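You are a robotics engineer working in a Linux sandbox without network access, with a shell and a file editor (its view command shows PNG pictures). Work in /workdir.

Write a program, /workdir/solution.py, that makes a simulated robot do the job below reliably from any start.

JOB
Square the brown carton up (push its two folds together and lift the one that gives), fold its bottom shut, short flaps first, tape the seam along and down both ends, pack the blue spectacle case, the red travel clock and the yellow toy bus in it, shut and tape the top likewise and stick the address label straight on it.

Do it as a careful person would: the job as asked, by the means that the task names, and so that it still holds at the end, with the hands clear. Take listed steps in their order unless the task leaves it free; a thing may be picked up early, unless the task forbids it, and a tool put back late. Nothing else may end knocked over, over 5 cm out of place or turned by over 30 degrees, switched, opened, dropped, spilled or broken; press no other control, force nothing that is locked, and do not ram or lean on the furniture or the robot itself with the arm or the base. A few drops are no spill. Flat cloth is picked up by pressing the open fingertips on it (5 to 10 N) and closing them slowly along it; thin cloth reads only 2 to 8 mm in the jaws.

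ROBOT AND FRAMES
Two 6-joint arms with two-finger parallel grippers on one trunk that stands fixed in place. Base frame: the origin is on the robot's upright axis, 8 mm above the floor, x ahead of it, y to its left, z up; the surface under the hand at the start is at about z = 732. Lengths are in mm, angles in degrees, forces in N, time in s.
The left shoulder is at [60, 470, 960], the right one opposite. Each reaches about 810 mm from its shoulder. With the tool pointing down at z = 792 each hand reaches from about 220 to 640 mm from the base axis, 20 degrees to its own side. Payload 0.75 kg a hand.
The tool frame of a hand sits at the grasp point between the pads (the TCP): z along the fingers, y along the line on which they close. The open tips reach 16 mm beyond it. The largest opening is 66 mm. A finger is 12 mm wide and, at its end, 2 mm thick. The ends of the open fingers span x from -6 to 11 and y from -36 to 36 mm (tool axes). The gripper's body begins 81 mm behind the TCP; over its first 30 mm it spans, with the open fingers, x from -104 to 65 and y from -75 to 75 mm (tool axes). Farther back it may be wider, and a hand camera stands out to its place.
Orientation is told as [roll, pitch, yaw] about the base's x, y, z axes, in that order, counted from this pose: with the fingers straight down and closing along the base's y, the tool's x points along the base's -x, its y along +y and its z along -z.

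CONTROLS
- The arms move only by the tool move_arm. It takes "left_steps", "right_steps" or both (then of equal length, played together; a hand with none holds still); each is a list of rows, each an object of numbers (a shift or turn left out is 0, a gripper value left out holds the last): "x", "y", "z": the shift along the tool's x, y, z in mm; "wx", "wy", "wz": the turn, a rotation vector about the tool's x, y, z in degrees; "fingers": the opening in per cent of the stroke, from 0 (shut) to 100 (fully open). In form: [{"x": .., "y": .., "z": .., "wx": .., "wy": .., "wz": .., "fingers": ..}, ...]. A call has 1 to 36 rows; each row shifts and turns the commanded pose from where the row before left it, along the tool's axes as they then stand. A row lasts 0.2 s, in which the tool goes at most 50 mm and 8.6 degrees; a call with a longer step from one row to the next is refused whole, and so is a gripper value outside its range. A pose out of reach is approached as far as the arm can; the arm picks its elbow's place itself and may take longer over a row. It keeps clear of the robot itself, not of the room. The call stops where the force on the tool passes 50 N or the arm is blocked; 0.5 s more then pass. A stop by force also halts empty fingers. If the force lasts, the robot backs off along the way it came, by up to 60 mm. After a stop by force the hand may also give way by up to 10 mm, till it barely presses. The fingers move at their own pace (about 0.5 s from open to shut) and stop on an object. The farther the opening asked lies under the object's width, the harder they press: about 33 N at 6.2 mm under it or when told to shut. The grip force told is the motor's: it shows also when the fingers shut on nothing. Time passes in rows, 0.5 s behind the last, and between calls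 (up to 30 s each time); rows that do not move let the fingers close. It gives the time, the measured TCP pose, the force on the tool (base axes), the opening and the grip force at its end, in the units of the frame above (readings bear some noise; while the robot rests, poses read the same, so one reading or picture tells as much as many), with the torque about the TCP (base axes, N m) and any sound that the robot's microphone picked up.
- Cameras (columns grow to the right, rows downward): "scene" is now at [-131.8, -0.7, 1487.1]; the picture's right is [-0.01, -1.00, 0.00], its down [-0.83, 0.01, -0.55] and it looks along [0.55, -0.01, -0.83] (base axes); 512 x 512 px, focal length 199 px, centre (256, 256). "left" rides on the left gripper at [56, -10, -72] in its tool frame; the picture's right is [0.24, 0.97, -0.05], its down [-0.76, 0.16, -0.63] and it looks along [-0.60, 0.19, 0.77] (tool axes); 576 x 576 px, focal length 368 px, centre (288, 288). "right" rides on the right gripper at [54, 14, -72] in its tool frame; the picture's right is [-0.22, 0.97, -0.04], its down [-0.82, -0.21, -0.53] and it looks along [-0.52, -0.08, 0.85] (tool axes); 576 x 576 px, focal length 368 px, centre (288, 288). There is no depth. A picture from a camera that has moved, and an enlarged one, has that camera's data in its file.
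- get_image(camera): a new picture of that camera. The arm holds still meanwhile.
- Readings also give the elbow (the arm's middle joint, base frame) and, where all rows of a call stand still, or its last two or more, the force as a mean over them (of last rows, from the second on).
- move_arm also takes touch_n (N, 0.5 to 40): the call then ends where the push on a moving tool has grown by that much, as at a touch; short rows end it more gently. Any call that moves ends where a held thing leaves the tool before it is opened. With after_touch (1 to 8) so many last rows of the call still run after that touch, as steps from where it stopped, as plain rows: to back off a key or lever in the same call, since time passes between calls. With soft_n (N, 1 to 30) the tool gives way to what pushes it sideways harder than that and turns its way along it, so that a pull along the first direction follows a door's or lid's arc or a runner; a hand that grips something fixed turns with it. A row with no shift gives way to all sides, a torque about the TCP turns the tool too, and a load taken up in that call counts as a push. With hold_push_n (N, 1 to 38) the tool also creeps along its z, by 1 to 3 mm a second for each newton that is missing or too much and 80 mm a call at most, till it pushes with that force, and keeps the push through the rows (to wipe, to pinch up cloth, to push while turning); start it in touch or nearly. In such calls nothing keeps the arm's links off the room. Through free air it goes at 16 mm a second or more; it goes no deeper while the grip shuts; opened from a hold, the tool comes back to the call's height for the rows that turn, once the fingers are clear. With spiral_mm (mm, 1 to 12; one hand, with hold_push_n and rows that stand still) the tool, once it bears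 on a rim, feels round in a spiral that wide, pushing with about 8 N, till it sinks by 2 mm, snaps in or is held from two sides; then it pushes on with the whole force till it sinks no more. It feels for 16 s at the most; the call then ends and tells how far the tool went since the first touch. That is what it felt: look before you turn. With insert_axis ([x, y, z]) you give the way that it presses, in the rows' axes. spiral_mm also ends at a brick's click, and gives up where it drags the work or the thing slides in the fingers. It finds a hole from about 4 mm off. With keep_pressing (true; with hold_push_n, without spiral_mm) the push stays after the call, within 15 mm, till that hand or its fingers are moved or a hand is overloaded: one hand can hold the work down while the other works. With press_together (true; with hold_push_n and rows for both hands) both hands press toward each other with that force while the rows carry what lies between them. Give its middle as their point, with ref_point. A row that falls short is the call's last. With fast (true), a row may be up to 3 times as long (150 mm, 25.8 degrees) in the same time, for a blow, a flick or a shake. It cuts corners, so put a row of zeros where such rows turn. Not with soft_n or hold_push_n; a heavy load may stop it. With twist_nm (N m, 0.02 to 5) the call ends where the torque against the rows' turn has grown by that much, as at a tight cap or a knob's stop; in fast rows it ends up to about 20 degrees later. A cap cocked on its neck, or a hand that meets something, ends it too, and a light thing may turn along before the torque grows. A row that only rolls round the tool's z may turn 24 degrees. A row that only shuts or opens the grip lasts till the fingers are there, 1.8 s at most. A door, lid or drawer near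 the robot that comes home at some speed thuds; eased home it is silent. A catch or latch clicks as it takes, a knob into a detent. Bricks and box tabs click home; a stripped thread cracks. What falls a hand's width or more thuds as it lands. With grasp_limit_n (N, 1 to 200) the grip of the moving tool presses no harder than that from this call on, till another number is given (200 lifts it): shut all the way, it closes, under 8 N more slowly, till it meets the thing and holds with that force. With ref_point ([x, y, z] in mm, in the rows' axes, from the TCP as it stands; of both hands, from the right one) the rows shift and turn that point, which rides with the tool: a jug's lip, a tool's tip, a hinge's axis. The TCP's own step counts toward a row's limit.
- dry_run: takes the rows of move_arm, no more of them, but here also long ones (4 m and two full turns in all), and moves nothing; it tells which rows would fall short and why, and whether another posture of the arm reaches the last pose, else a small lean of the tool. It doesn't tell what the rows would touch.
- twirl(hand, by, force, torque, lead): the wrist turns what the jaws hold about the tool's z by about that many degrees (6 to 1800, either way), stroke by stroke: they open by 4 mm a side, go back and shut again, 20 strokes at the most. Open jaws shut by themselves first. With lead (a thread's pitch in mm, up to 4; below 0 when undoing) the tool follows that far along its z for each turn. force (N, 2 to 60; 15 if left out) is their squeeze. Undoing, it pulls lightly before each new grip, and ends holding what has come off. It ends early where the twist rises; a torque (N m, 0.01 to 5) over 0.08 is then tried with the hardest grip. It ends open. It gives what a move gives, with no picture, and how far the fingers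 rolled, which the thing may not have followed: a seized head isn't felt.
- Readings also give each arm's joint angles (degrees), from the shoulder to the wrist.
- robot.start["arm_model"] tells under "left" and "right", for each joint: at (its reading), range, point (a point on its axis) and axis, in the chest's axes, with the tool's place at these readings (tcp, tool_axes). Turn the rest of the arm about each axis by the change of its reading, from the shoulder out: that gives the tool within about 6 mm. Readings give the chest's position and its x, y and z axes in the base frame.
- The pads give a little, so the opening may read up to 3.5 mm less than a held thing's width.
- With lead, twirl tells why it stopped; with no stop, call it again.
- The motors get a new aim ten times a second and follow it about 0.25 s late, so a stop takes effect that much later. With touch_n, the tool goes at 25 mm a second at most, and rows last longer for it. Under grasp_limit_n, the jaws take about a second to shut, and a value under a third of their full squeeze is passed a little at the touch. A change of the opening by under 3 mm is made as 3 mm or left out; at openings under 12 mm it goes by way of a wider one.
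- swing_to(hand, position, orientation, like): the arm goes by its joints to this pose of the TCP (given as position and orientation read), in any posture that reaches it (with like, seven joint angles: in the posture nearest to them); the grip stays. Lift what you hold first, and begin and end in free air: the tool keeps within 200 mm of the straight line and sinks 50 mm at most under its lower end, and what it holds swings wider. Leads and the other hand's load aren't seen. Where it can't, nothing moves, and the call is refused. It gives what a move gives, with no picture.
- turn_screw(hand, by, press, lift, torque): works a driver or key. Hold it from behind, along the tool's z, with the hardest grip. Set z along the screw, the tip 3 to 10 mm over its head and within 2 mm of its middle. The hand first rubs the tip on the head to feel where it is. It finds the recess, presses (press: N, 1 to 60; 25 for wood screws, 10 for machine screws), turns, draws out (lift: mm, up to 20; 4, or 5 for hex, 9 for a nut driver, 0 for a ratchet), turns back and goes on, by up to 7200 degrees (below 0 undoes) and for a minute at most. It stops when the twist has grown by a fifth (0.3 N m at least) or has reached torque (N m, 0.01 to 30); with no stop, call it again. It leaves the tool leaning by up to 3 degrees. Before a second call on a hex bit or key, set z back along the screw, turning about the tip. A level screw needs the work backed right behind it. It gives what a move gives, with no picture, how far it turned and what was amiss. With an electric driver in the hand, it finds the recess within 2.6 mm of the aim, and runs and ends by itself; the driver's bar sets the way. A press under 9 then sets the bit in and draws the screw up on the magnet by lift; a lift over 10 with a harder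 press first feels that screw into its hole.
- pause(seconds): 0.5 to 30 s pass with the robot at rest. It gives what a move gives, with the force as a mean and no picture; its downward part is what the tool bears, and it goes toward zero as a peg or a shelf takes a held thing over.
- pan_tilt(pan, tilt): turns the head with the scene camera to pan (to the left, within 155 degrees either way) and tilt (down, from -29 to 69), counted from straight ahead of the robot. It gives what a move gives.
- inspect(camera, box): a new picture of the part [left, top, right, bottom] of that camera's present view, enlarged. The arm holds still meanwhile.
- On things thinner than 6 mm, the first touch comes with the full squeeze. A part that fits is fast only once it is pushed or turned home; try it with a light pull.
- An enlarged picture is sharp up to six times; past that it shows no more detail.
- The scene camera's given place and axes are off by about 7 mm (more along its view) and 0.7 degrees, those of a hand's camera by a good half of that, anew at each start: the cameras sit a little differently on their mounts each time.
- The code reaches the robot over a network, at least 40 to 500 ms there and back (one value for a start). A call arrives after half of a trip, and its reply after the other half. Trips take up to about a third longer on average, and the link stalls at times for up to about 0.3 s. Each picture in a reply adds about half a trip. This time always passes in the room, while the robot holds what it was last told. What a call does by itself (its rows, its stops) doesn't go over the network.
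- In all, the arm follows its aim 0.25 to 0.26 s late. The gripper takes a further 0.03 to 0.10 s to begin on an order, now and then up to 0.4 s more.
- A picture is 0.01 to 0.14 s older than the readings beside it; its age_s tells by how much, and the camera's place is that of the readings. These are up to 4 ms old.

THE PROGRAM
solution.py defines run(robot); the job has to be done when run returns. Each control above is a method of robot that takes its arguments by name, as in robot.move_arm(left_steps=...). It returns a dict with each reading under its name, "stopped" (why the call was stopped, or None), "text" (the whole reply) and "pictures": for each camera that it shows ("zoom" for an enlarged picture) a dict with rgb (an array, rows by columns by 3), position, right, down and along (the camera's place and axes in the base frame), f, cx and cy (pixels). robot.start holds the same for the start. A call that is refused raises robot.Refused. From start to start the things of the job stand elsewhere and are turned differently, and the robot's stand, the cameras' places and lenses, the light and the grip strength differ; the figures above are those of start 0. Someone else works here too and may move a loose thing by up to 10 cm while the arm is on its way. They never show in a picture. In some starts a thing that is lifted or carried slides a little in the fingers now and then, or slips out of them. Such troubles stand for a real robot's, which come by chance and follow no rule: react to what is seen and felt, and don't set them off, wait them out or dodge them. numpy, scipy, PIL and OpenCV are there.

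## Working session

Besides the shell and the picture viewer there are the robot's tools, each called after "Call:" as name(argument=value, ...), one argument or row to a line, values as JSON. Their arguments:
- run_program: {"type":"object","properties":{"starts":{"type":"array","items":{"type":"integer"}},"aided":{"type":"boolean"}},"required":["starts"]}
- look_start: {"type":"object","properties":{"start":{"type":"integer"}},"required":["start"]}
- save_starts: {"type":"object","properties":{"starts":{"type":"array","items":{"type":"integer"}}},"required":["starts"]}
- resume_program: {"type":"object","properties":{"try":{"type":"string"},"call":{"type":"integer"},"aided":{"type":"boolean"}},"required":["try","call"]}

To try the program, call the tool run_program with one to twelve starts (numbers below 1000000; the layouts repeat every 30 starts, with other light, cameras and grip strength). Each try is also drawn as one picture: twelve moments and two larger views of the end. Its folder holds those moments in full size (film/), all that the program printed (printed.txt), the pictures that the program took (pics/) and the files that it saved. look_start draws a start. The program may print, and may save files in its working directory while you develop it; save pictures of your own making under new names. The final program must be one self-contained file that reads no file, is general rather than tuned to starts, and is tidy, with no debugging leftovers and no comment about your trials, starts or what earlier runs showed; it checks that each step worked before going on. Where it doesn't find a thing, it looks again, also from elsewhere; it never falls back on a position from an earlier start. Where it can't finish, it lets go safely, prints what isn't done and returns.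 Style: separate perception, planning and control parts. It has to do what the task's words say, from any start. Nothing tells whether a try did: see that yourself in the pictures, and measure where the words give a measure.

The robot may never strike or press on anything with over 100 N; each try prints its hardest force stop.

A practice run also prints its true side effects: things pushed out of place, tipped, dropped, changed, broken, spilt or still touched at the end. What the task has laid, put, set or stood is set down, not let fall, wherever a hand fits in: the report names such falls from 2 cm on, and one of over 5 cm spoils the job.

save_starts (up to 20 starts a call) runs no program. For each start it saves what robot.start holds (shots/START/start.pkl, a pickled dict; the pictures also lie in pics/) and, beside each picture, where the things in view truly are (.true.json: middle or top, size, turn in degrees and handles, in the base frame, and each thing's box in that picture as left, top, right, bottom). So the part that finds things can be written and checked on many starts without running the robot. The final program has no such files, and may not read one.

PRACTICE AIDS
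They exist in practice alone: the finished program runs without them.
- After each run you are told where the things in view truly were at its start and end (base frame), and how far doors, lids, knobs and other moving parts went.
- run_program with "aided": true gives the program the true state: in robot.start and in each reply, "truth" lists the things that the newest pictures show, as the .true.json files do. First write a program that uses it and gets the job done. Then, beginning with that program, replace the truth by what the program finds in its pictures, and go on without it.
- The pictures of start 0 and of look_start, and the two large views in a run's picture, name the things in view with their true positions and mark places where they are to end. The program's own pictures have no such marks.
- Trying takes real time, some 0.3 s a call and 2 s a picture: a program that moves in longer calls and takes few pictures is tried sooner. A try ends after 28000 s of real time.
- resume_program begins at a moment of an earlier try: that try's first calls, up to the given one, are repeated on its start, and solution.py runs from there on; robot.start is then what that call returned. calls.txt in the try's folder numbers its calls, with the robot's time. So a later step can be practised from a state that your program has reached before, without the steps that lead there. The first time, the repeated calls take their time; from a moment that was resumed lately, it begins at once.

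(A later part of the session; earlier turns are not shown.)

```bash
cd /workdir; cat src/n_hands.py; cat src/h_plan.py
```

```text
def persistent(step):
    """Make a step begin anew after a mishap, a few times over."""
    @functools.wraps(step)
    def attempts(worker, *arguments):
        for tries_left in range(7, -1, -1):
            try:
                return step(worker, *arguments)
            except Mishap as mishap:
                if not tries_left:
                    raise Trouble(str(mishap)) from None
                print(f'Once more, since {mishap}.')
                worker.back_off()
    return attempts


class Worker:
    """The skills that the steps of the job share: going about safely, and looking again."""

    HEAD = (-15, 53)

    def __init__(self, robot):
        self.rig = Rig(robot)
        self.arms = self.rig.arms
        self.scene = Scene(self.rig.calibration, self.rig.view)
        self.held, self.stood_back = {}, False

    def gap_to_other(self, side, pose, width):
        arm = self.arms[side]
        room = Room(side, self.arms[OTHER[side]].boxes(), arm.width if width is None else width, arm.load)
        return room.gaps(arm.inverse(pose)).min()

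    def travel(self, side, pose, width=None):
        """Take a hand through free air to a pose."""
        arm, scene = self.arms[side], self.scene
        if self.gap_to_other(side, pose, width) < 5 and not self.arms[OTHER[side]].push.any():
            self.park(OTHER[side])
        for _ in range(3):
            boxes = scene.boxes() + [scene.top()] + self.arms[OTHER[side]].boxes()
            boxes += [] if Carton in scene.taken else [scene.carton.box]
            path = Room(side, boxes, max(arm.width, width or 0), arm.load).route(arm.q, pose)
            arrived = self.rig.move(**{side: [Goal(step, width) for step in path]})
            self.check_hold(side)
            if arrived and (arm.sure or self.rig.swing(side, pose)):
                return
        raise Trouble(f'the {side} hand does not get to its place')

    def travel_both(self, goals):
        for side in sorted(goals, key=lambda side: -self.gap_to_other(side, *goals[side][:2])):
            self.travel(side, *goals[side][:2])

    def shift(self, shifts, width=None, **options):
        """Move hands straight by so much from where they are meant to be."""
        return self.rig.move(**options, **{side: Goal(self.arms[side].aim.shifted(shift), width)
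                                           for side, shift in shifts.items()})

    def set_down(self, side, pose, slide):
        """Lower a load till the table takes it over; it may have slid in the jaws by up to so many mm."""
        arm = self.arms[side]
        for height in np.arange(slide, -5, -5):
            if not self.rig.move(step=6, **{side: pose.shifted(height * UP)}) or arm.shortfall[2] < -3:
                break

    def withdraw(self, side, height):
        self.rig.move(step=15, **{side: raised(side, self.arms[side].aim, height)})

    def back_off(self):
        """Raise the hands that are at the carton."""
        box = self.scene.carton.box
        for side, arm in reversed(self.arms.items()):
            lowest = arm.pose.at(arm.load.contact)
            if box.distance(lowest) < 25:
                self.rig.move(step=10, **{side: Goal()})
                self.withdraw(side, box.corners()[:, 2].max() + 40 - lowest[2])

    def park(self, *sides):
        for side in sides:
            if self.arms[side].pose.gap(PARKED[side])[0] > 20:
                self.travel(side, PARKED[side])

    def from_elsewhere(self, look, free_hands=()):
        """Repeat a look till it finds something: with the hands out of the way, then with the head turned."""
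        found = look()
        self.stood_back = not found
        if not found:
            self.park(*free_hands)
            found = look()
        if not found:
            for pan in (14, -14):
                self.rig.turn_head(self.HEAD[0] + pan, self.HEAD[1])
                found = found or look()
            self.rig.turn_head(*self.HEAD)
        return found

    def peek_for(self, side, kind):
        """Look for a thing with a hand's camera: where it was, and along the robot's own front."""
        scene = self.scene
        spots = [thing.middle for thing in scene.lying([kind])]
        for spot in spots + [vec(210, SIDES[side] * y, scene.table) for y in (350, 150, -50)]:
            plan = plan_peek(scene, side, spot)
            if plan:
                self.travel(side, plan.option[0], WIDEST)
                if scene.find_in(self.rig.hand_view(side), kind, spot, 160):
                    return scene.things[kind]
        raise Trouble(f'the {kind.name} is nowhere to be seen')

    def find(self, kind):
        side = 'right' if kind is GUN else 'left'
        self.park(side)
        thing = self.from_elsewhere(lambda: self.scene.look_for(kind) or self.scene.look_for(kind, 320), SIDES)
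        return thing or self.peek_for(side, kind)

    def find_carton(self, guess, free_hands=SIDES, **latitude):
        self.scene.carton = guess
        carton = self.from_elsewhere(lambda: self.scene.look_at_carton(guess, **latitude), free_hands)
        if not carton:
            raise Trouble('the carton is not to be seen in the shape that it should have')
        return carton

    def check_unmoved(self, seen, planned):
        """Make sure that the last look left both a thing and the hands where they were expected."""
        moved, turned = seen.gap(planned)
        if moved > 10 or turned > 8 or self.stood_back:
            raise Mishap('a thing is not where it was')

    def survey(self):
        if not self.from_elsewhere(lambda: self.scene.survey() is None):
            raise Trouble(f'the {self.scene.survey() or "table"} is nowhere to be seen')
        for kind in ITEMS:
            if kind not in self.scene.things:
                self.peek_for('left', kind)

    def drag(self, ways):
        """Slide something over the table under the shut fingers. The robot keeps the push even, or they would wedge."""
        self.travel_both({side: Goal(way[0], 0) for side, way in ways.items()})
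        self.rig.move(step=8, **{side: [way[1], Goal(way[1], None, -3 * UP)] for side, way in ways.items()})
        self.rig.move(step=6, rest=2, hold_push_n=5,
                      **{side: Goal(end, None, 4 * (end.p - start.p) / max(start.gap(end)[0], 20) - 3 * UP)
                         for side, (_, start, *_, end, _) in ways.items()})
        self.rig.move(step=10, **{side: way[-2:] for side, way in ways.items()})

    def grasp(self, side, what, load, width):
        """Shut the jaws on a thing of about some width."""
        self.rig.grip(**{side: 0})
        self.held[side] = what, width
        self.scene.taken.add(what)
        self.check_hold(side)
        self.arms[side].load = load

    def check_hold(self, side):
        if side in self.held:
            width = self.held[side][1]
            if not 0.7 * width - 1.5 < self.arms[side].width < 1.15 * width + 2:
                self.release(side, WIDEST)
                raise Mishap(f'the {side} hand has missed or lost what it was to hold')

    def release(self, side, width):
        self.arms[side].load = NO_LOAD
        self.scene.taken.discard(self.held.pop(side)[0])
        self.rig.move(rest=1, **{side: Goal()})
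        self.rig.grip(**{side: width})

    def straddle(self, side, kind, pose, width):
        """Bring the open fingers down on either side of a thing."""
        self.travel(side, from_above(pose)[0], width)
        if self.scene.is_gone(kind):
            raise Mishap(f'the {kind.name} is not where it was')
        if not self.rig.move(step=8, touch_n=15, **{side: pose}) or self.arms[side].shortfall[2] < -6:
            self.withdraw(side, 80)
            raise Mishap(f'a finger came down on the {kind.name}')

    def pick_up(self, thing, grasp):
        """Take an item in the left hand."""
        self.scene.things[thing.kind] = thing
        pose = thing.pose @ grasp
        self.straddle('left', thing.kind, pose, WIDEST)
        self.grasp('left', thing.kind, Load.held_by(pose, [thing.box], ITEM_WEIGHT), thing.size[1])
        self.shift({'left': 50 * UP}, step=12)
        self.check_hold('left')

    def put_down(self, thing, place, grasp):
        self.travel('left', (place @ grasp).shifted(30 * UP))
        self.set_down('left', place @ grasp, 9)
        self.release('left', WIDEST)
        self.scene.things[thing.kind] = thing._replace(pose=place)
        self.withdraw('left', 60)
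        self.find(thing.kind)

    def pull_nearer(self, thing):
        """Slide an item to where it can be picked up, or put aside another one that hinders this."""
        scene, plan = self.scene, plan_pull(self.scene, thing)
        if plan:
            place, way = plan.option
            self.drag({'left': way})
            scene.things[thing.kind] = thing._replace(pose=place)
            return
        for other in scene.lying(ITEMS):
            if plan_pull(scene.imagined(without=other.kind), thing) and plan_aside(scene, other):
                return self.put_aside(other.kind)
        raise Trouble(f'the {thing.kind.name} is out of reach')

    @persistent
    def put_aside(self, kind):
        """Bring an item to a free place on the left, within easy reach."""
        thing = self.find(kind)
        plan = plan_aside(self.scene, thing)
        if not plan:
            self.pull_nearer(thing)
            raise Mishap(f'the {kind.name} had to be pulled nearer')
        grasp, place = plan.option
        self.pick_up(thing, grasp)
        self.put_down(thing, place, grasp)

    def clear_site(self, options, slacks):
        """Choose among some places for the carton, and put aside the items that are in the way there."""
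        for _ in range(5):
            place, in_the_way = choose_place(self.scene, options, slacks)
            in_the_way += hemmed_in(self.scene, place)
            log('site', f0([*place.base.p[:2], place.base.yaw]), *[k.name.split()[1] for k in in_the_way])
            if not in_the_way:
                return place
            self.put_aside(in_the_way[0])
        raise Trouble('there is no room to work on the table')

    def show_fingers(self):
        """Show the fingertips to the head's camera in several postures."""
        seen = dict.fromkeys(SIDES, 0)
        for pair in SHOWN:
            poses = {side: tip_pose(place[:3], tool_axes(*place[3:])) for side, place in zip(SIDES, pair)}
            poses = {side: pose for side, pose in poses.items()
                     if Room(side, self.scene.boxes()).gaps(self.arms[side].inverse(pose)).min() > 25}
            if len(poses) < 2 or min(seen.values()) >= 5:
                continue
            self.travel_both({side: Goal(pose, WIDEST) for side, pose in poses.items()})
            left, right = (arm.tip for arm in self.arms.values())
            picture = self.rig.raw_view((left + right) / 2, norm(left - right) / 2 + 100)
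            for side, arm in self.arms.items():
                seen[side] += self.rig.calibration.see_fingers(picture, side, arm.q_read, arm.width)
        if min(seen.values()) < 2:
            raise Trouble('the fingertips are not to be seen')
        self.rig.calibration.solve()

    def touch_table(self, side, near):
        arm, plan = self.arms[side], plan_touch(self.scene, side, near)
        if not plan:
            return
        pose, first = plan.option[0], 8 if self.rig.calibration.touches else 28
        self.travel(side, pose.shifted(75 * UP), 0)
        if self.rig.move(step=5, touch_n=15, **{side: pose.shifted(first * UP)}):
            for height in range(first - 4, -60, -4):
                before = arm.tip[2]
                self.rig.move(**{side: pose.shifted(height * UP)})
                if before - arm.tip[2] < 1.5 and arm.shortfall[2] < -3.5:
                    self.rig.calibration.touch(side, arm.q_read)
                    break
        self.rig.move(**{side: pose.shifted(75 * UP)})

    def get_ready(self):
        """Find the things, and bring camera, arms and table into one frame."""
        for side in SIDES:
            self.rig.swing(side, PARKED[side])
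        self.rig.turn_head(*self.HEAD)
        self.survey()
        self.show_fingers()
        for side, places in (('right', ((380, -40), (330, -480))), ('left', ((330, 260), (340, 0)))):
            for near in places:
                self.touch_table(side, near)
            self.park(side)
        if not self.rig.calibration.touches:
            raise Trouble('the table is not to be felt')
        self.survey()


# ======================================================================================
# Planning: room for an arm
# ======================================================================================

def around(*ranges):
    """All combinations of some values, each range given with its best value first; the best come first."""
    ranks = grid(*[np.arange(len(values)) for values in ranges])
    order = np.argsort(((ranks / np.maximum(ranks.max(0), 2)) ** 2).sum(1), kind='stable')
    return [tuple(values[k] for values, k in zip(ranges, rank)) for rank in ranks[order]]


def either_way(reach, step):
    return sorted(steps(reach, step), key=abs)


class Choice(namedtuple('Choice', 'option slack')):
    """An option with its slack: 1 or more is ample, at 0 or less it will not do and the choice is false."""

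    def __bool__(self):
        return bool(self.slack > 0)


def best_of(options, slack):
    """The first option with ample slack. The more fair ones have been seen, the less will do."""
    best, fair = Choice(None, 0.0), 0
    for option in options:
        choice = Choice(option, slack(option))
        best = max(best, choice, key=lambda each: each.slack)
        if best.slack * (1 + fair / 4) >= 1:
            break
        fair += bool(choice)
    return best


def least(slacks):
    """Make one slack of those that a generator yields, ending at the first that will not do."""
    def slack(option):
        lowest = 1.0
        for value in slacks(option):
            lowest = min(lowest, float(value))
            if lowest <= 0:
                break
        return lowest
    return slack


class Room:
    """What one arm, with its hand and its load, has to keep clear of."""

    BERTH = 30.0

    def __init__(self, side, boxes, width=WIDEST, load=NO_LOAD):
        self.arm, self.blocks = Kinematics(side), Blocks(boxes)
        self.hand = np.vstack([hand_points(round(width))] + [edge_points(box.corners(), 35) for box in load.boxes])

    def gaps(self, q):
        tool, joints, _ = self.arm.chain(q)
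        ends = link_box(joints[2], joints[3], 32).corners()
        forearm = np.linspace(ends[::2], ends[1::2], 8).reshape(-1, 3)
        return self.blocks.gaps(np.vstack([tool.at(self.hand), forearm]))

    def slack(self, way, gap=12.0):
        """1 or more where a way is well within reach and clear by the gap, 0 or less where it is not at all."""
        angles = [self.arm.inverse(goal.pose) for goal in as_goals(way)]
        slack = min(map(self.arm.margin, angles)) / 12
        if slack <= 0 or np.abs(np.diff(angles, axis=0)).max(initial=0) > 170:
            return 0.0
        return min(slack, min(self.gaps(q).min() for q in angles) / gap)

    def choose(self, options, gap=12.0):
        """The best of some ways."""
        return best_of(options, lambda way: self.slack(way, gap))

    def _raised(self, q, shift):
        raised = self.arm.inverse(self.arm.forward(q).shifted(shift), q)
        raised[2] = max(raised[2], CRANK + 20)
        return raised if self.arm.margin(raised) > 0 and np.abs(raised - q).max() < 60 else vec(*raised[:3], *q[3:])

    def _detours(self, start, goal):
        yield []
        for lift in (50, 100, 170, 250):
            first, last = self._raised(start, lift * UP), self._raised(goal, lift * UP)
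            yield from ([last], [first], [first, last])
        chance = np.random.default_rng(0)
        for _ in range(150):
            first, middle, last = (self._raised(q, chance.uniform((-spread, -spread, 0), (spread, spread, 2 * spread)))
                                   for q, spread in ((start, 60), ((start + goal) / 2, 170), (goal, 60)))
            yield [first, middle, last]

    def _spaced(self, corners):
        path = []
        for a, b in zip(corners, corners[1:]):
            poses = [self.arm.forward(q) for q in np.linspace(a, b, 5)]
            rows = max(np.max(np.divide(p.gap(n), (32, 6.4))) for p, n in zip(poses, poses[1:])) * 4
            path += list(np.linspace(a, b, int(max(rows, np.abs(b - a).max() / 12)) + 2)[1:])
        return path

    def route(self, start, pose):
        """Poses that lead from some joint angles to a pose, giving all things a berth."""
        goal = self.arm.inverse(pose)
        ends = [(self.arm.forward(q).p, self.gaps(q)) for q in (start, goal)]

        def is_clear(q, slope):
            here = self.arm.forward(q).p
            needed = np.min([gaps - 5 + slope * norm(here - end) for end, gaps in ends], 0)
            return (self.gaps(q) >= np.minimum(needed, self.BERTH)).all()

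        for slope in (0.25, 0.0):
            for detour in self._detours(start, goal):
                path = self._spaced([start, *detour, goal])
                if all(is_clear(q, slope) for q in path):
                    return [self.arm.forward(q) for q in path]
        raise Trouble(f'there is no free way for the {self.arm.side} hand')


def raised(side, pose, height):
    """A pose with the fingertips straight above another's, and the hand leaning as far as its reach asks."""
    arm, tip = Kinematics(side), pose.at(TIP) + height * UP
    outward = rot_z(heading(tip - arm.shoulder))
    poses = [tip_pose(tip, outward @ rot_y(-lean) @ outward.T @ pose.R) for lean in range(0, 25, 3)]
    return best_of(poses, lambda each: arm.margin(arm.inverse(each)) / 6).option or poses[0]


def choose_ways(ways, boxes, width=WIDEST):
    """For each hand the best of the ways that ways(side) yields."""
    chosen, slack = {}, 1.0
    for side in SIDES:
        choice = Room(side, boxes, width).choose(ways(side))
        if not choice:
            return choice
        chosen[side], slack = choice.option, min(slack, choice.slack)
    return Choice(chosen, slack)
```

```bash
cd /workdir; cat src/e_things.py; cat src/g_scene.py
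```

```text
# ======================================================================================
# Perception: the rigid things on the table
# ======================================================================================

def rounded_block(low, high, radius):
    octant = np.array([unit(v) for v in itertools.product((0, 1), repeat=3) if any(v)])
    signs = box_corners((-1, -1, -1), (1, 1, 1))
    inner = box_corners(np.add(low, radius), np.subtract(high, radius))
    return (inner[:, None] + radius * signs[:, None] * octant).reshape(-1, 3)


def drum(x, y, radius, *heights):
    turn = np.arange(0, 360, 15)
    return np.vstack([np.column_stack([x + radius * cos(turn), y + radius * sin(turn), 0 * turn + z]) for z in heights])


class Kind:
    """What a thing looks like: convex solids in its own frame (origin on the table), and coloured spots."""

    def __init__(self, name, solids, spots, yaws, least, varies=False):
        self.name, self.solids, self.yaws, self.least, self.varies = name, solids, yaws, least, varies
        self.spots = {colour: np.array(points, float) for colour, points in spots.items()}
        self.low, self.high = np.vstack(solids).min(0) * (1, 1, 0), np.vstack(solids).max(0)
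        self.spacing = float(np.clip(norm(self.high - self.low) / 22, 5, 30))
        self.parts = [np.vstack(solids)]


CASE = Kind('spectacle case', [rounded_block((-76, -27.4, 0), (76, 27.4, 36), 14)],
            {'glossy_blue': grid((-55, -20, 20, 55), (-14, 14), (34,))}, np.arange(-90, 90, 10), 0.75, varies=True)
CLOCK = Kind('travel clock', [drum(0, 0, 23.5, 26), rounded_block((-27.3, -27.3, 0), (27.3, 27.3, 26), 5)],
             {'pale': drum(0, 0, 14, 26)[::4], 'red': grid((-23, 23), (-23, 23), (24,))},
             np.arange(-45, 45, 15), 0.7, varies=True)
BUS = Kind('toy bus', [drum(x, 9, 9, 17, 21) @ rot_x(90).T for x in (-30, 30)]
           + [rounded_block((-50, -18.5, 6), (50, 18.5, 40), 4)],
           {'dark': grid((-33, -27, 27, 33), (-20,), (9,)), 'warm': grid((-35, 0, 35), (-9, 9), (40,))},
           np.arange(-180, 180, 10), 0.8, varies=True)
LABEL_LENGTH, LABEL_WIDTH, FEEDER_HEIGHT = 114.0, 76.0, 75.0
LABEL = Kind('address label', [grid((-57, 57), (-38, 38), (FEEDER_HEIGHT,))],
             {'pale': grid((-50, -10, 15, 50), (-32, 32), (FEEDER_HEIGHT,)),
              'dark': grid((0, 40, 66), (-47, 47), (FEEDER_HEIGHT,))}, np.arange(-80, 81, 8), 0.9)
LEAFLET = Kind('leaflet', [np.array([(x, y, z) for x, z in ((0, 3), (150, 264)) for y in (-210, 210)], float)],
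               {'pale': [(150 * t, y, 264 * t) for t in (0.1, 0.35, 0.6) for y in (-190, 0, 190)]},
               np.arange(-40, 41, 4), 0.7)
TABLE = Kind('table', [grid((-350, 350), (-636, 636), (0,))], {}, np.arange(-24, 25, 1), 0.04)
ROLLER, ROLLER_RADIUS = vec(293, -30, 31), 13.0
HUB, GUN_GRIP = vec(184, 29, 56), vec(105, 0, 29)


class Gun(Kind):
    """The tape gun as it rests on one of its sides. In its own frame x runs from the handle to the roller."""

    def __init__(self, axes):
        solids = [drum(*HUB[:2], 38, 56), drum(*HUB[:2], 53.5, 6, 55), drum(*ROLLER[:2], 12.5, 6, 56),
                  rounded_block((0, -13, 11), (127, 13, 47), 6), box_corners((120, -20, 0), (280, 10, 58))]
        self.rest = Pose(-(np.vstack(solids) @ axes[2]).min() * UP, axes)
        red = np.vstack([grid((20, 60, 100), (0,), (34,)), drum(*HUB[:2], 25, 56)[::5]])
        super().__init__('tape gun', [self.rest.at(solid) for solid in solids[:-1]], {'red': self.rest.at(red)},
                         np.arange(-180, 180, 6), 0.75)
        self.parts = [self.rest.at(solid) for solid in solids[1:]]
        self.handle_width = np.abs(axes[1]) @ (0, 26, 36)


GUNS = GUN, GUN_ON_FACE, *GUNS_ON_EDGE = [Gun(rot_y(-slope) @ rot_x(roll))
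                                          for slope, roll in ((0, 0), (0, 180), (22, -90), (6, 90))]


class Thing(namedtuple('Thing', 'kind pose stretch score')):
    """A thing as found: where it lies, and how much longer, wider and higher it is than its kind."""

    def solids(self):
        return [self.pose.at(solid * self.stretch) for solid in self.kind.solids]

    def lines(self, picture):
        return silhouettes(picture, self.solids(), self.kind.spacing)

    @property
    def size(self):
        return (self.kind.high - self.kind.low) * self.stretch

    @property
    def box(self):
        return Box(self.pose, self.kind.low * self.stretch, self.kind.high * self.stretch)

    def boxes(self):
        return [Box(self.pose, part.min(0) * self.stretch * (1, 1, 0), part.max(0) * self.stretch) for part in self.kind.parts]

    @property
    def middle(self):
        return self.box.corners().mean(0)

    def turns(self):
        """An item in each of the frames in which it has the same shape."""
        return [self._replace(pose=self.pose @ upright(0, 0, 0, turn))
                for turn in range(0, 360, 90 if self.kind is CLOCK else 180)]


class Finder:
    """Looks for things in one picture."""

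    def __init__(self, picture, near):
        self.picture, self.near = picture, near
        self.edges, self.colours = Edges(picture, near), Colours(picture, near)

    def ignore(self, solids):
        self.edges.ignore(self.picture.cover(solids, 2))

    def tint(self, thing, shifts=np.zeros((1, 3))):
        shares = []
        for colour, spots in thing.kind.spots.items():
            pixels = self.picture.project(thing.pose.at(spots * thing.stretch) + shifts[:, None])
            seen = sample(self.edges.unseen, pixels) < 0.5
            values = sample(getattr(self.colours, colour), pixels) * seen
            shares.append(values.sum(-1) / np.maximum(seen.sum(-1), 0.6 * len(spots)))
        return np.prod(shares, 0) ** (1 / len(shares)) if shares else np.zeros(len(shifts))

    def score(self, thing, level):
        return float(self.edges.mean(thing.lines(self.picture), level) + 0.7 * self.tint(thing)[0])

    def candidates(self, kind, places, count):
        """The likeliest (x, y, yaw) for a thing whose middle lies at one of some places."""
        found = []
        for yaw in kind.yaws:
            origin = places.mean(0) - rot_z(yaw) @ ((kind.low + kind.high) / 2 * (1, 1, 0))
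            thing, shifts = Thing(kind, upright(*origin, yaw), np.ones(3), 0), places - places.mean(0)
            tint = self.tint(thing, shifts)
            shifts, tint = shifts[tint >= 0.6 * tint.max()], tint[tint >= 0.6 * tint.max()]
            scores = self.edges.mean(thing.lines(self.picture), 0, shifts) + 0.7 * tint
            found += [(scores[k], *(origin + shifts[k])[:2], yaw) for k in np.argsort(-scores)[:6]]
        return distinct(found, 15, count)

    def find(self, kind, places, count=3):
        """The best match for a kind of thing about some places on a level, or None."""
        def build(v, score=0.0):
            return Thing(kind, upright(v[0], v[1], places[0, 2], v[2]), vec(v[3], v[3], v[4]), score)

        def judge(v, level):
            return self.score(build(v), level) - 3 * ((v[3] - 1) ** 2 + (v[4] - 1) ** 2)

        turn = 0.5 * (kind.yaws[1] - kind.yaws[0])
        strides = (4, 4, turn, 0.05 * kind.varies, 0.08 * kind.varies)
        fits = [climb(judge, (*start, 1, 1), strides) for start in self.candidates(kind, places, count)]
        values, score = max(fits, key=lambda fit: fit[1])
        return build(values, score) if score >= kind.least else None


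def area(middle, reach_x, reach_y, step):
    return grid(steps(reach_x, step), steps(reach_y, step), (0,)) + middle


# ======================================================================================
# Perception: the whole scene
# ======================================================================================

ITEMS = (CASE, BUS, CLOCK)


class Scene:
    """Where everything was last seen. `view(point, reach)` takes a picture."""

    def __init__(self, calibration, view):
        self.calibration, self.view = calibration, view
        self.things, self.carton = {}, None
        self.taken = set()

    @property
    def table(self):
        return self.calibration.table

    @property
    def feeder(self):
        return Box(self.things[LABEL].pose, vec(-36, -60, 0), vec(86, 60, FEEDER_HEIGHT))

    def solids(self, kind):
        return self.things[kind].solids() + ([self.feeder.corners()] if kind is LABEL else [])

    def edge_distance(self, points):
        """How far inside the table's edges each point lies."""
        return (TABLE.high - np.abs(self.things[TABLE].pose.local(points)))[..., :2].min(-1)

    def places(self, middle, reach, step):
        places = area(vec(*middle[:2], self.table), reach, reach, step)
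        return places[self.edge_distance(places) > 10]

    def fixtures(self):
        """Boxes round all that has to stay where it is, but for the gun."""
        leaflet = self.things[LEAFLET].pose
        board = Box(leaflet @ Pose(np.zeros(3), rot_y(30)), vec(-3, -213, -80), vec(150, 213, 304))
        label = Box(self.feeder.pose, vec(-58, -38, FEEDER_HEIGHT - 8), vec(0, 38, FEEDER_HEIGHT))
        return [board, self.feeder, label, ROBOT_PLATE, *ARM_BASES]

    def boxes(self, but=()):
        loose = self.lying(kind for kind in (GUN, *ITEMS) if kind not in but)
        return self.fixtures() + [box for thing in loose for box in thing.boxes()]

    def imagined(self, carton=None, without=None):
        """The scene with the carton elsewhere, or without an item."""
        scene = copy.copy(self)
        scene.carton, scene.taken = carton or self.carton, self.taken | {without}
        return scene

    def lying(self, kinds):
        """Those of some things that are known to lie on the table."""
        return [self.things[kind] for kind in kinds if kind in self.things and kind not in self.taken]

    def top(self, lowered=0.0):
        return Box(upright(0, 0, self.table - lowered, 0), vec(-2e3, -2e3, -500), vec(2e3, 2e3, 0))

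    def survey(self):
        """Find what is on the table; gives the name of the first thing that is missing, but for the items."""
        def find(finder, kind, places):
            thing = self._masked(finder, kind).find(kind, places)
            self.things.update({kind: thing} if thing else {})
            return thing

        self.things, self.carton, ahead = {}, None, vec(480, -170, self.table)
        whole = Finder(self.view(ahead, 860), ahead)
        whole.edges.ignore(grown(whole.picture.hidden, 8))
        for kind, offset, reach in ((LEAFLET, (160, -130, 0), (200, 380)), (TABLE, (80, -10, 0), (170, 320))):
            if not find(whole, kind, area(ahead + offset, *reach, 8)):
                return kind.name
        left, right = (Finder(self.view(point, reach), point) for point, reach in
                       zip(self.things[TABLE].pose.at([(-130, 330, 0), (-130, -200, 0)]), (400, 460)))
        for finder, kind in ((left, LABEL), (left, CASE), (left, CLOCK), (left, BUS), (right, GUN)):
            if not find(finder, kind, self.places(finder.near, 440, 6)) and kind not in ITEMS:
                return kind.name
        edges = self._masked(right, Carton).edges
        edges.ignore_grain()
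        self.carton = match_carton(edges, Carton.flat(upright(*right.near + (-30, 250, 0), -90)), 280, 60, 0, 0)
        return None if edges.quality(self.carton.lines(edges.picture))[0] > 0.17 else 'carton'

    def _masked(self, finder, sought):
        """A finder that is blind to the things other than the one sought."""
        others = set(self.things) - self.taken - {TABLE, sought}
        finder.ignore([solid for other in others for solid in self.solids(other)])
        finder.ignore(self.carton.solids() if self.carton else [])
        return finder

    def is_gone(self, kind):
        """Whether a thing's outline is missing where the hand leaves it in view."""
        thing = self.things[kind]
        finder = self._masked(Finder(self.view(thing.middle, 130 + 0.4 * thing.size[0]), thing.middle), kind)
        quality, length = finder.edges.quality(thing.lines(finder.picture))
        log('there', round(quality, 2), round(length))
        return length > 40 and quality < 0.18

    def find_in(self, picture, kind, near, reach):
        """Find a thing in a picture, within some mm of a point."""
        finder, places = self._masked(Finder(picture, near), kind), self.places(near, reach, 5)
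        found = [finder.find(each, places) for each in (GUNS if kind is GUN else [kind])]
        log('fits', [each and round(each.score, 2) for each in found])
        thing = max(filter(None, found), key=lambda each: each.score, default=None)
        if thing:
            old, alike = self.things.get(kind, thing), {CLOCK: 90, CASE: 180, BUS: 180}.get(kind, 360)
            yaw = old.pose.yaw + wrap(thing.pose.yaw - old.pose.yaw, alike)
            self.things[kind] = thing = thing._replace(pose=upright(*thing.pose.p, yaw))
        log('found', kind.name, thing and (f0(thing.middle), round(thing.pose.yaw), round(thing.score, 2)))
        return thing

    def look_for(self, kind, reach=130):
        """Find a thing again within some mm of where it was."""
        old = self.things[kind]
        return self.find_in(self.view(old.middle, reach + 0.4 * old.size[0]), kind, old.middle, reach)

    def look_at_gun(self, guess):
        """The pose of the gun in the hand, where it can turn about the jaws and slide between them."""
        def build(v):
            turned = guess @ Pose(GUN_GRIP + v[:3], from_rotvec(v[3:])) @ upright(*-GUN_GRIP, 0)
            return Thing(GUN, turned, np.ones(3), 0)

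        def judge(v, level):
            return finder.score(build(v), level) - ((v / (90, 20, 60, 15, 400, 15)) ** 2).sum()

        middle = guess.at((200, 0, 30))
        finder = Finder(self.view(middle, 230), middle)
        starts = [(judge(vec(x, 0, z, 0, turn, 0), 0), x, 0, z, 0, turn, 0)
                  for x, z, turn in grid(steps(18, 6), steps(8, 8), steps(48, 2))]
        values, score = max((climb(judge, start, (4, 3, 4, 3, 3, 2)) for start in distinct(starts, 3, 8)),
                            key=lambda fit: fit[1])
        log('gun', f1(values), round(score, 2), finder.edges.quality(build(values).lines(finder.picture)))
        return build(values).pose if score > 0.7 else None

    def _paper(self, picture, near):
        """The mask of what shows of the leaflet, whose drawings of cartons are not to be taken for the real one."""
        scale, leaflet = picture.scale(near), picture.cover(self.things[LEAFLET].solids())
        return grown(grown(leaflet & (Colours(picture, near).pale > 0.7), 40 * scale), -46 * scale)

    def look_at_carton(self, guess, shear=10, bend=0, shapes=()):
        """Find the carton near a guess, else farther from it. Just where it is expected, less evidence will do.

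        Where it may have any of some shapes, the one that fits best is taken."""
        for reach, turn in ((119, 32), (252, 64)):
            picture = self.view(guess.middle, 160 + reach)
            edges = Edges(picture, guess.middle)
            edges.ignore(self._paper(picture, guess.middle))
            shape = max((match_carton(edges, each, reach, turn, shear, 0) for each in shapes), default=guess,
                        key=lambda fit: edges.total(fit.lines(picture).counted_once(picture), 1))
            carton = match_carton(edges, shape, reach, turn, shear, 0 if shape.shut else bend)
            quality, length = edges.quality(carton.lines(picture))
            expected = np.all(np.less(carton.base.gap(guess.base), (12, 6)))
            possible = Blocks(self.fixtures()).gaps(carton.outline()).min() > -20
            if possible and quality > (0.1 if expected else 0.2) and length > 450:
                self.carton = carton
                return carton
        return None

    def _shows_tape(self, picture, xs, zs):
        """Whether the tape's yellow stands out from the board all along a part of its way."""
        pixels = picture.project(self.carton.rim.at(grid(xs, zs, (-46, -10, 10, 46))[:, (0, 2, 1)]))
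        across = sample(Colours(picture, self.carton.middle).yellowness, pixels).reshape(-1, 4)
        contrast = across[:, 1:3].max(1) - across[:, ::3].min(1)
        log('tape', f0(100 * np.percentile(contrast, (0, 50, 100))))
        return contrast.min() > max(0.15, 0.45 * np.median(contrast))

    def seam_is_taped(self):
        """Whether there is tape along the seam and down the left end."""
        picture = self.view(self.carton.middle, 180)
        return self._shows_tape(picture, steps(96, 6), [BOARD]) and self._shows_tape(picture, [-END], range(-50, -3))

    def right_end_is_taped(self, picture):
        return self._shows_tape(picture, [END], range(-46, -3))

    def is_packed(self, kind):
        """Whether an item's colour shows inside the open carton."""
        picture = self.view(self.carton.middle, 180)
        colours = Colours(picture, self.carton.middle)
        pixels = picture.project(self.carton.base.at(grid(steps(100, 3), steps(66, 3), (50,))))
        yellowness = sample(colours.yellowness, pixels)
        shown = {CASE: sample(colours.blue, pixels) > 0.3, CLOCK: sample(colours.red, pixels) > 0.9,
                 BUS: yellowness > np.median(yellowness) + 0.45}
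        log('packed', [int(v.sum()) for v in shown.values()])
        return shown[kind].sum() > 40

    def look_at_label(self, guess):
        """The label's pose on the carton's top, or None. It is told by the part that no fingers hold up."""
        flat_part = Kind(LABEL.name, [grid((-15, LABEL_LENGTH / 2), (-LABEL_WIDTH / 2, LABEL_WIDTH / 2), (0,))],
                         {'pale': grid((-5, 20, 50), (-32, 32), (0,))}, guess.yaw + steps(40, 8), 0.7)
        label = Finder(self.view(guess.p, 180), guess.p).find(flat_part, area(guess.at((21, 0, 0)), 45, 45, 5))
        log('label', label and (f1(guess.local(label.pose.p)), round(label.pose.yaw - guess.yaw, 1), round(label.score, 2)))
        return label and label.pose
```

```bash
cd /workdir; cat src/m_control.py; cat src/p_job.py src/q_job.py
```

```text
# ======================================================================================
# Control
# ======================================================================================

class Arm(Kinematics):
    """What is known of one arm: its readings, where it is meant to be, and the command that holds it there."""

    def __init__(self, side, calibration, reply):
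        super().__init__(side)
        self.calibration, self.load = calibration, NO_LOAD
        self.read(reply)
        self.forget_command()
        self.opening = self.width

    def read(self, reply):
        turn = Rotation.from_euler('xyz', reply[self.side + '_orientation'], degrees=True).as_matrix()
        reading = Pose(vec(*reply[self.side + '_position']), turn @ TOOL_DOWN)
        self.q_read = self.inverse(reading, np.delete(reply[self.side + '_joint angles'], 2))
        self.width = reply[self.side + '_gripper_width']
        self.force = vec(*reply[self.side + '_force'])

    def forget_command(self):
        """After a stop the command is only roughly known, till the next swing sets it anew."""
        self.command, self.sure = self.forward(self.q_read), False
        self.q_aim, self.moving, self.push = self.q_read, np.zeros(6), NO_PUSH

    @property
    def zeros(self):
        return self.calibration.joints(self.side)

    @property
    def q(self):
        return self.q_read + self.zeros

    @property
    def pose(self):
        return self.forward(self.q)

    @property
    def tip(self):
        return self.pose.at(TIP)

    @property
    def aim(self):
        return self.forward(self.q_aim + self.zeros)

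    @property
    def shortfall(self):
        """The way from the fingertips to where they are meant to be."""
        return self.aim.at(TIP) - self.tip

    def solids(self):
        return hand_solids(self.pose, self.width) + [link.corners() for link in self.links(self.q)]

    def boxes(self):
        return hand_boxes(self.pose) + self.links(self.q) + self.load.placed(self.pose)

    def command_for(self, pose, push, moving):
        q = self.inverse(pose, self.q_aim) - self.zeros
        return self.forward(q + self.lead(q, moving, push, self.load))

    def next_row(self, pose, width, push):
        q = self.inverse(pose, self.q_aim) - self.zeros
        self.moving = np.clip(self.moving + (q - self.q_aim) / 0.15, -1, 1)
        command = self.command_for(pose, push, self.moving)
        step = self.command.inverse() @ command
        shift, turn = step.p, to_rotvec(step.R)
        shift, turn = shift / max(1.0, norm(shift) / 49), turn / max(1.0, norm(turn) / 8.4)
        self.command, self.q_aim, self.push = self.command @ Pose(shift, from_rotvec(turn)), q, push
        row = dict(zip(('x', 'y', 'z', 'wx', 'wy', 'wz'), np.round((*shift, *turn), 4).tolist()))
        if width is not None:
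            self.opening, row['fingers'] = width, float(np.clip(100 * width / WIDEST, 0, 100))
        return row


class Rig:
    """The robot's controls, with the sag and the friction of the soft joints allowed for."""

    def __init__(self, robot):
        self.robot = robot
        self.calibration = Calibration()
        self.arms = {side: Arm(side, self.calibration, robot.start) for side in SIDES}
        self.wide_view = None
        self.heard = []

    def _take(self, reply):
        for arm in self.arms.values():
            arm.read(reply)
        self.heard += re.findall(r'\w+', ' '.join(re.findall(r'heard: (.*)', reply['text'])))
        return reply

    def _rows(self, goals, step, turn):
        """Rows that take the hands through their goals side by side."""
        rows = {side: [] for side in goals}
        for index in range(max(map(len, goals.values()))):
            legs, count = [], 1
            for side, own in goals.items():
                arm, goal = self.arms[side], own[min(index, len(own) - 1)]
                end = goal._replace(pose=goal.pose or arm.aim)
                legs.append((arm, Goal(arm.aim, arm.opening, arm.push), end))
                distance, angle = arm.command.gap(arm.command_for(end.pose, end.push, arm.moving))
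                count = max(count, int(np.ceil(max(distance / step, angle / turn))))
            for share in np.arange(1, count + 1) / count:
                for arm, start, end in legs:
                    rows[arm.side].append(arm.next_row(*start.toward(end, share)))
        return rows

    def move(self, step=36.0, turn=7.0, rest=0, **orders):
        """Lead one hand or both (left=..., right=...) through poses or goals; False if that was stopped.

        Other orders are passed on to the robot."""
        goals = {side: as_goals(orders.pop(side)) for side in SIDES if side in orders}
        rows = {side: own + [{'x': 0.0}] * rest for side, own in self._rows(goals, step, turn).items()}
        for first in range(0, len(next(iter(rows.values()))), 36):
            part = {side + '_steps': own[first:first + 36] for side, own in rows.items()}
            reply = self._take(self.robot.move_arm(**part, **orders))
            if reply['stopped']:
                for side in SIDES if 'measured one' in reply['stopped'] else goals:
                    self.arms[side].forget_command()
                return False
            for side in goals:
                self.arms[side].sure &= side + ' hand out of reach' not in reply['text'] and 'hold_push_n' not in orders
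        return True

    def grip(self, **widths):
        """Set the jaws of one hand or both, with the arms at rest."""
        return self.move(rest=2, **{side: Goal(None, width, self.arms[side].push) for side, width in widths.items()})

    def swing(self, side, pose):
        """Go to a pose in free air by the robot's own means, which also sets the command anew."""
        arm = self.arms[side]
        q = arm.inverse(pose) - arm.zeros
        moving = np.clip(q - arm.q_read, -1, 1)
        command = arm.forward(q + arm.lead(q, moving, NO_PUSH, arm.load))
        orientation = Rotation.from_matrix(command.R @ TOOL_DOWN).as_euler('xyz', degrees=True)
        try:
            reply = self._take(self.robot.swing_to(hand=side, position=command.p.tolist(),
                                                   orientation=orientation.tolist(), like=np.insert(q, 2, 0).tolist()))
        except self.robot.Refused:
            return False
        arm.forget_command()
        if not reply['stopped']:
            arm.command, arm.sure, arm.q_aim, arm.moving = command, True, q, moving
        return arm.sure

    def turn_head(self, pan, tilt):
        self._take(self.robot.pan_tilt(pan=pan, tilt=tilt))
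        self._take(self.robot.pause(seconds=0.5))
        self.wide_view = Picture.from_reply(self.robot.get_image(camera='scene')['pictures']['scene'])

    def raw_view(self, point, reach):
        """An enlarged picture of what lies within some mm of a point, with the camera as it is told."""
        size = self.wide_view.rgb.shape[0]
        half = int(np.clip(reach * self.wide_view.scale(point), 30, size / 2))
        left, top = np.clip(self.wide_view.project(point).astype(int) - half, 0, size - 2 * half).tolist()
        reply = self.robot.inspect(camera='scene', box=[left, top, left + 2 * half, top + 2 * half])
        return Picture.from_reply(reply['pictures']['zoom'])

    def view(self, point, reach):
        """The same with the calibrated camera, and the mask of what the robot itself hides."""
        picture = self.raw_view(point, reach).corrected(self.calibration.camera)
        solids = [solid for arm in self.arms.values() for solid in arm.solids()]
        picture.hidden = picture.cover(solids + TRUNK_SOLIDS, 1 + 4 * picture.scale(point))
        return picture

    def hand_view(self, side):
        """A picture from a hand's camera, likewise."""
        arm, picture = self.arms[side], Picture.from_reply(self.robot.get_image(camera=side)['pictures'][side])
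        picture.camera = arm.pose @ arm.forward(arm.q_read).inverse() @ picture.camera
        picture.hidden = picture.cover(hand_solids(arm.pose, arm.width)[:2] + TRUNK_SOLIDS, 15)
        return picture


# ======================================================================================
# The job
# ======================================================================================

class Squaring(Worker):
    """Opening the flat carton into a square tube."""

    undercut = 2.5      # how far under the right fold's crease the fingertips' edges take it

    def find_lying_carton(self):
        """Find the carton, however far it is open."""
        carton = self.find_carton(self.scene.carton, shear=90)
        return self.find_carton(carton._replace(corner=FLAT), shear=0) if FLAT < carton.corner < 7 else carton

    def slide_flat_carton(self, place):
        """With both hands, or a part of the way with the right hand where the left cannot reach."""
        carton, boxes = self.scene.carton, self.scene.boxes()
        plans, other_hand = {}, []
        for side in SIDES:
            plans[side] = plan_drag(side, dragged_at(carton, side), dragged_at(place, side), boxes + other_hand)
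            other_hand = [box for pose in plans[side].option or [] for box in hand_boxes(pose)]
        if plans['left'].slack < 0.5:
            place = carton._replace(base=carton.base.toward(place.base, 0.7))
            spots = [dragged_at(each, 'left').toward(dragged_at(each), 0.6) for each in (carton, place)]
            plans = {'right': plan_drag('right', *spots, boxes)}
        if not plans['right']:
            raise Trouble('the flat carton is out of reach')
        self.drag({side: plan.option for side, plan in plans.items()})
        self.scene.carton = place

    def make_room(self):
        """Bring the flat carton to where both hands can open it, with what is in the way put aside."""
        for _ in range(9):
            carton = self.find_lying_carton()
            place, in_the_way = plan_flat_place(self.scene)
            log('room', f0([*(dragged_at(place).p - dragged_at(carton).p)[:2], place.base.yaw - carton.base.yaw]), *[k.name.split()[1] for k in in_the_way])
            if in_the_way:
                self.put_aside(in_the_way[0])
            elif place is not carton:
                self.slide_flat_carton(place)
            else:
                return carton
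        raise Trouble('the flat carton does not come to where it can be opened')

    def press_folds(self, grips, carton, corners, force, down=0.0, step=10):
        """Lead the folds through some shapes of the carton while pushing them together.

        Till the carton is half open, the left fingertips also bear on the table."""
        goals = {side: [] for side in grips}
        for corner in corners:
            shape = carton._replace(corner=max(corner, carton.corner))
            push = force * shape.tube.R @ unit(LENGTH * EX + WIDTH * shape.across)
            pushes = {'left': push * (1, 1, 0) - 8 * UP * (corner < HALF_OPEN), 'right': -push - down * UP}
            for side, grip in grips.items():
                goals[side].append(Goal(grip.pose(shape), None, pushes[side]))
        if not self.rig.move(step=step, rest=1, **goals):
            raise Mishap('the hands were stopped at the folds')

    def take_folds(self, grips, carton):
        """Feel for the table beside both folds, and slide the carton up against the left fingertips."""
        poses = {side: grip.pose(carton, 6, -6) for side, grip in grips.items()}
        self.rig.move(step=6, rest=1, **{side: [pose, Goal(pose, None, -4 * UP)] for side, pose in poses.items()})
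        edges = {side: grip.edge(self.arms[side].pose) for side, grip in grips.items()}
        rises = {side: max(edges[side][2] - grip.edge(poses[side])[2], -3) for side, grip in grips.items()}
        if max(rises.values()) > 5:
            raise Mishap('a finger came down on the carton')
        left, right = grips['left']._replace(rise=rises['left']), grips['right']._replace(rise=rises['right'] - self.undercut)
        slid = carton._replace(base=carton.base @ upright(carton.base.local(edges['left'])[0], 0, 0, 0))
        height = right.pose(slid).p[2]
        for _ in range(3):
            self.rig.move(step=3, right=[right.pose(carton, 6), right.pose(slid, -2)])
            error = self.arms['right'].pose.p[2] - height
            log('height', round(error, 1))
            if abs(error) < 1:
                break
            right = right._replace(rise=right.rise - error)
        grips = {'left': left, 'right': right}
        self.press_folds(grips, slid, [FLAT], 8, step=4)
        return grips, slid

    def open_folds(self, grips, carton):
        """Push the folds together and lift the right one, harder and harder till it gives."""
        opened = carton._replace(corner=max(carton.corner, 42))
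        for force in (13, 17, 21):
            self.press_folds(grips, carton, [13], force, step=6)
            self.press_folds(grips, carton, [opened.corner], 9)
            span = norm(np.subtract(*(grip.edge(self.arms[side].pose) for side, grip in grips.items())))
            excess = span - norm(LENGTH * EX + WIDTH * opened.across)
            log('span', force, round(excess, 1))
            if abs(excess) < 14:
                return
            if excess < 0:
                break
        else:
            self.press_folds(grips, carton, [FLAT], 5)
        self.undercut = np.clip(self.undercut - 1.3 * np.sign(excess), 0, 5)
        ways = {side: self.arms[side].pose.shifted(-SIDES[side] * 6 * carton.base.R[:, 0]) for side in SIDES}
        self.rig.move(step=10, **{side: [pose.shifted(3 * UP), pose.shifted(60 * UP)] for side, pose in ways.items()})
        raise Mishap('the folds do not give' if excess > 0 else 'a fold has slipped off the fingertips')

    def overbend(self, grips, carton):
        """Carry the right fold on, far past square, since the creases spring back."""
        right = {'right': grips['right']}
        backed = {'left': BACKSTOP, **right}
        self.press_folds({'left': BACKSTOP._replace(lean=grips['left'].lean), **right}, carton, [HALF_OPEN], 7)
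        carton = plan_bending_place(self.scene, carton, grips['right'], self.scene.boxes()).option or carton
        self.scene.carton = carton._replace(corner=80.0)
        self.press_folds(backed, carton, (HALF_OPEN, 75, PAST_SQUARE), 7, down=2)
        self.press_folds(backed, carton, [PAST_SQUARE], 5, down=14)
        self.rig.move(left=[BACKSTOP.pose(carton, *away) for away in ((5, 20), (20, 100), (110, 140))])
        self.press_folds(right, carton, (105, 120, OVERBENT), 4, down=12)
        self.rig.move(step=10, right=[grips['right'].pose(carton._replace(corner=corner), 0, up)
                                      for corner, up in ((125, 0), (110, 0), (95, 3), (85, 10), (85, 70))])

    @persistent
    def square_up(self):
        planned = self.make_room()
        grips = plan_opening(planned, self.scene.boxes()).option
        self.travel_both({side: Goal(grip.pose(planned, 12, 35), FOLD_WIDTHS[side]) for side, grip in grips.items()})
        carton = self.find_carton(planned, shear=0)
        self.check_unmoved(carton.base, planned.base)
        grips, carton = self.take_folds(grips, carton)
        self.open_folds(grips, carton)
        self.overbend(grips, carton)
        if self.find_lying_carton().corner < 70:
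            raise Mishap('the carton does not stay square')


class Folding(Squaring):
    """Standing the tube up, and bending its flaps."""

    def look_over(self, guess, **latitude):
        """Find the carton with both hands out of the way."""
        self.scene.carton = guess
        self.park(*SIDES)
        return self.find_carton(guess, **latitude)

    @persistent
    def stand_up(self):
        """Lift the lying carton by a flap and stand it on its other end."""
        def slacks(site, boxes):
            yield plan_squeeze(site._replace(corner=90.0), boxes, 0 if site.under else 180).slack
            yield from (filling_slacks if site.under else closing_slacks)(scene, site._replace(corner=90.0), boxes)
            yield plan_lift_by_flap(carton, site.base, boxes).slack

        scene, carton = self.scene, self.look_over(self.scene.carton, shear=20, shapes=self.scene.carton.tumbled())
        if not carton.lying:
            return
        site = self.clear_site([carton._replace(base=base, lying=False) for base in sites(scene.table)], slacks)
        near, grasp, lifted, above, down = plan_lift_by_flap(carton, site.base, scene.boxes()).option
        self.travel('right', near, 50)
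        self.check_unmoved(self.find_carton(carton).tube, carton.tube)
        self.rig.move(step=10, right=grasp)
        self.grasp('right', Carton, Load.held_by(down, [site.box], CARTON_WEIGHT), BOARD)
        self.rig.move(step=15, right=lifted)
        self.check_hold('right')
        self.travel('right', above)
        self.set_down('right', down, 21)
        self.release('right', 40)
        self.withdraw('right', 60)
        if self.look_over(site, shear=20, bend=15, shapes=site.tumbled()).lying:
            raise Mishap('the carton has fallen over')

    def squeeze(self, holds, force=0.0, step=14, **manner):
        goals = {side: [hold.goal(side, force, **manner) for hold in holds] for side in SIDES}
        if not self.rig.move(step=step, turn=5, **goals):
            raise Mishap('the hands were stopped at the carton')

    def carry(self, site):
        """Take the standing carton between both hands and set it down on a site."""
        carton = self.scene.carton
        first, *between, last = plan_carrying(carton, site, self.scene.boxes()).option
        self.travel_both({side: first.raised(40).goal(side, off=18, spread=False) for side in SIDES})
        self.check_unmoved(self.find_carton(carton, shear=0).base, carton.base)
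        for force, off, step in ((0, 18, 14), (0, 0, 6), (SQUEEZE, 0, 5)):
            self.squeeze([first], force, step, off=off, spread=False)
        self.squeeze([first, first.raised(15)], SQUEEZE, step=5)
        self.squeeze(between, SQUEEZE)
        for height in range(15, -12, -5):
            self.squeeze([last.raised(height)], SQUEEZE, step=6)
            if max(arm.shortfall[2] for arm in self.arms.values()) < -3:
                break
        self.scene.carton = site
        self.squeeze([last.raised(height + 3)], step=6)
        self.squeeze([last, last.raised(60)], off=18)
        self.look_over(site, bend=15, shapes=site.tumbled() if carton.under != site.under else ())

    def bring_to_site(self, options, needs):
        """Have the carton stand at the first of some options at which needs(scene, carton, boxes) are met."""
        def slacks(site, boxes):
            if site is not carton:
                yield plan_squeeze(site, boxes, 0).slack
            yield from needs(self.scene, site, boxes)
            if site is not carton:
                yield 2 * plan_carrying(carton, site, boxes).slack

        carton = self.scene.carton
        site = self.clear_site(options, slacks)
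        if site is not carton:
            self.carry(site)

    def settle(self, needs):
        """The carton, after it has been carried elsewhere if some needs are not met where it stands."""
        for _ in range(4):
            carton = self.scene.carton
            if least(functools.partial(needs, self.scene, boxes=self.scene.boxes()))(carton) > 0:
                return carton
            self.bring_to_site([carton] + [carton._replace(base=base) for base in sites(self.scene.table)], needs)
        raise Trouble('the carton does not come to where it can be worked on')

    def bend_flaps(self, planner, needs, rests, pinches=None):
        """Carry out a stroke of both hands, whose last two goals lead away again; gives the angles of the flaps.

        `rests` tells at what angles it should leave which flaps."""
        carton = self.settle(needs)
        ways = planner(carton, self.scene.boxes()).option
        if not ways:
            raise Trouble('the flaps are out of reach')
        self.travel_both({side: way[0] for side, way in ways.items()})
        self.check_unmoved(self.find_carton(carton, shear=0).base, carton.base)
        if self.rig.move(step=9, rest=2, **{side: way[:-2] for side, way in ways.items()}) and pinches:
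            self.rig.grip(**pinches)
            self.rig.grip(left=WIDEST, right=WIDEST)
        self.rig.move(step=12, **{side: way[-2:] for side, way in ways.items()})
        flaps = vec(*[rests.get(k, angle) for k, angle in enumerate(carton.flaps)])
        return self.look_over(carton._replace(flaps=flaps, corner=89.0), bend=100).flaps[list(rests)]

    @persistent
    def pinch_short_flaps(self):
        """Pinch the flaps far past square, so that they stay down; the bottom's not so far that they rise inside."""
        carton = self.scene.carton
        pinches = {side: 14 if carton.under or 45 < carton.flaps[k] < 86 else 19 for side, k in SHORT_FLAPS.items()}
        return self.bend_flaps(plan_short_flaps, closing_slacks, {LEFT: 90, RIGHT: 90}, pinches)

    def fold_short_flaps(self):
        for allowed in (7, 11, 16, 24):
            if np.maximum(90 - self.pinch_short_flaps(), 0).sum() < allowed:
                return
        raise Trouble('the short flaps do not stay down')

    @persistent
    def fold_long_flaps(self):
        if self.bend_flaps(plan_long_flaps, closing_slacks, {FRONT: 48, BACK: 48}).min() < 36:
            raise Mishap('the long flaps do not stay in')

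    @persistent
    def spread_flaps(self):
        if self.bend_flaps(plan_spreading, filling_slacks, {FRONT: SPREAD, BACK: SPREAD}).max() > SPREAD + 11:
            raise Mishap('the long flaps do not stay apart')

    @persistent
    def turn_over(self):
        if not self.look_over(self.scene.carton, shapes=self.scene.carton.tumbled()).under:
            self.bring_to_site([Carton.standing(base, 90.0) for base in sites(self.scene.table)], filling_slacks)
        if not self.scene.carton.under:
            raise Mishap('the carton has not come round')
        if self.scene.carton.lying:
            self.stand_up()
```

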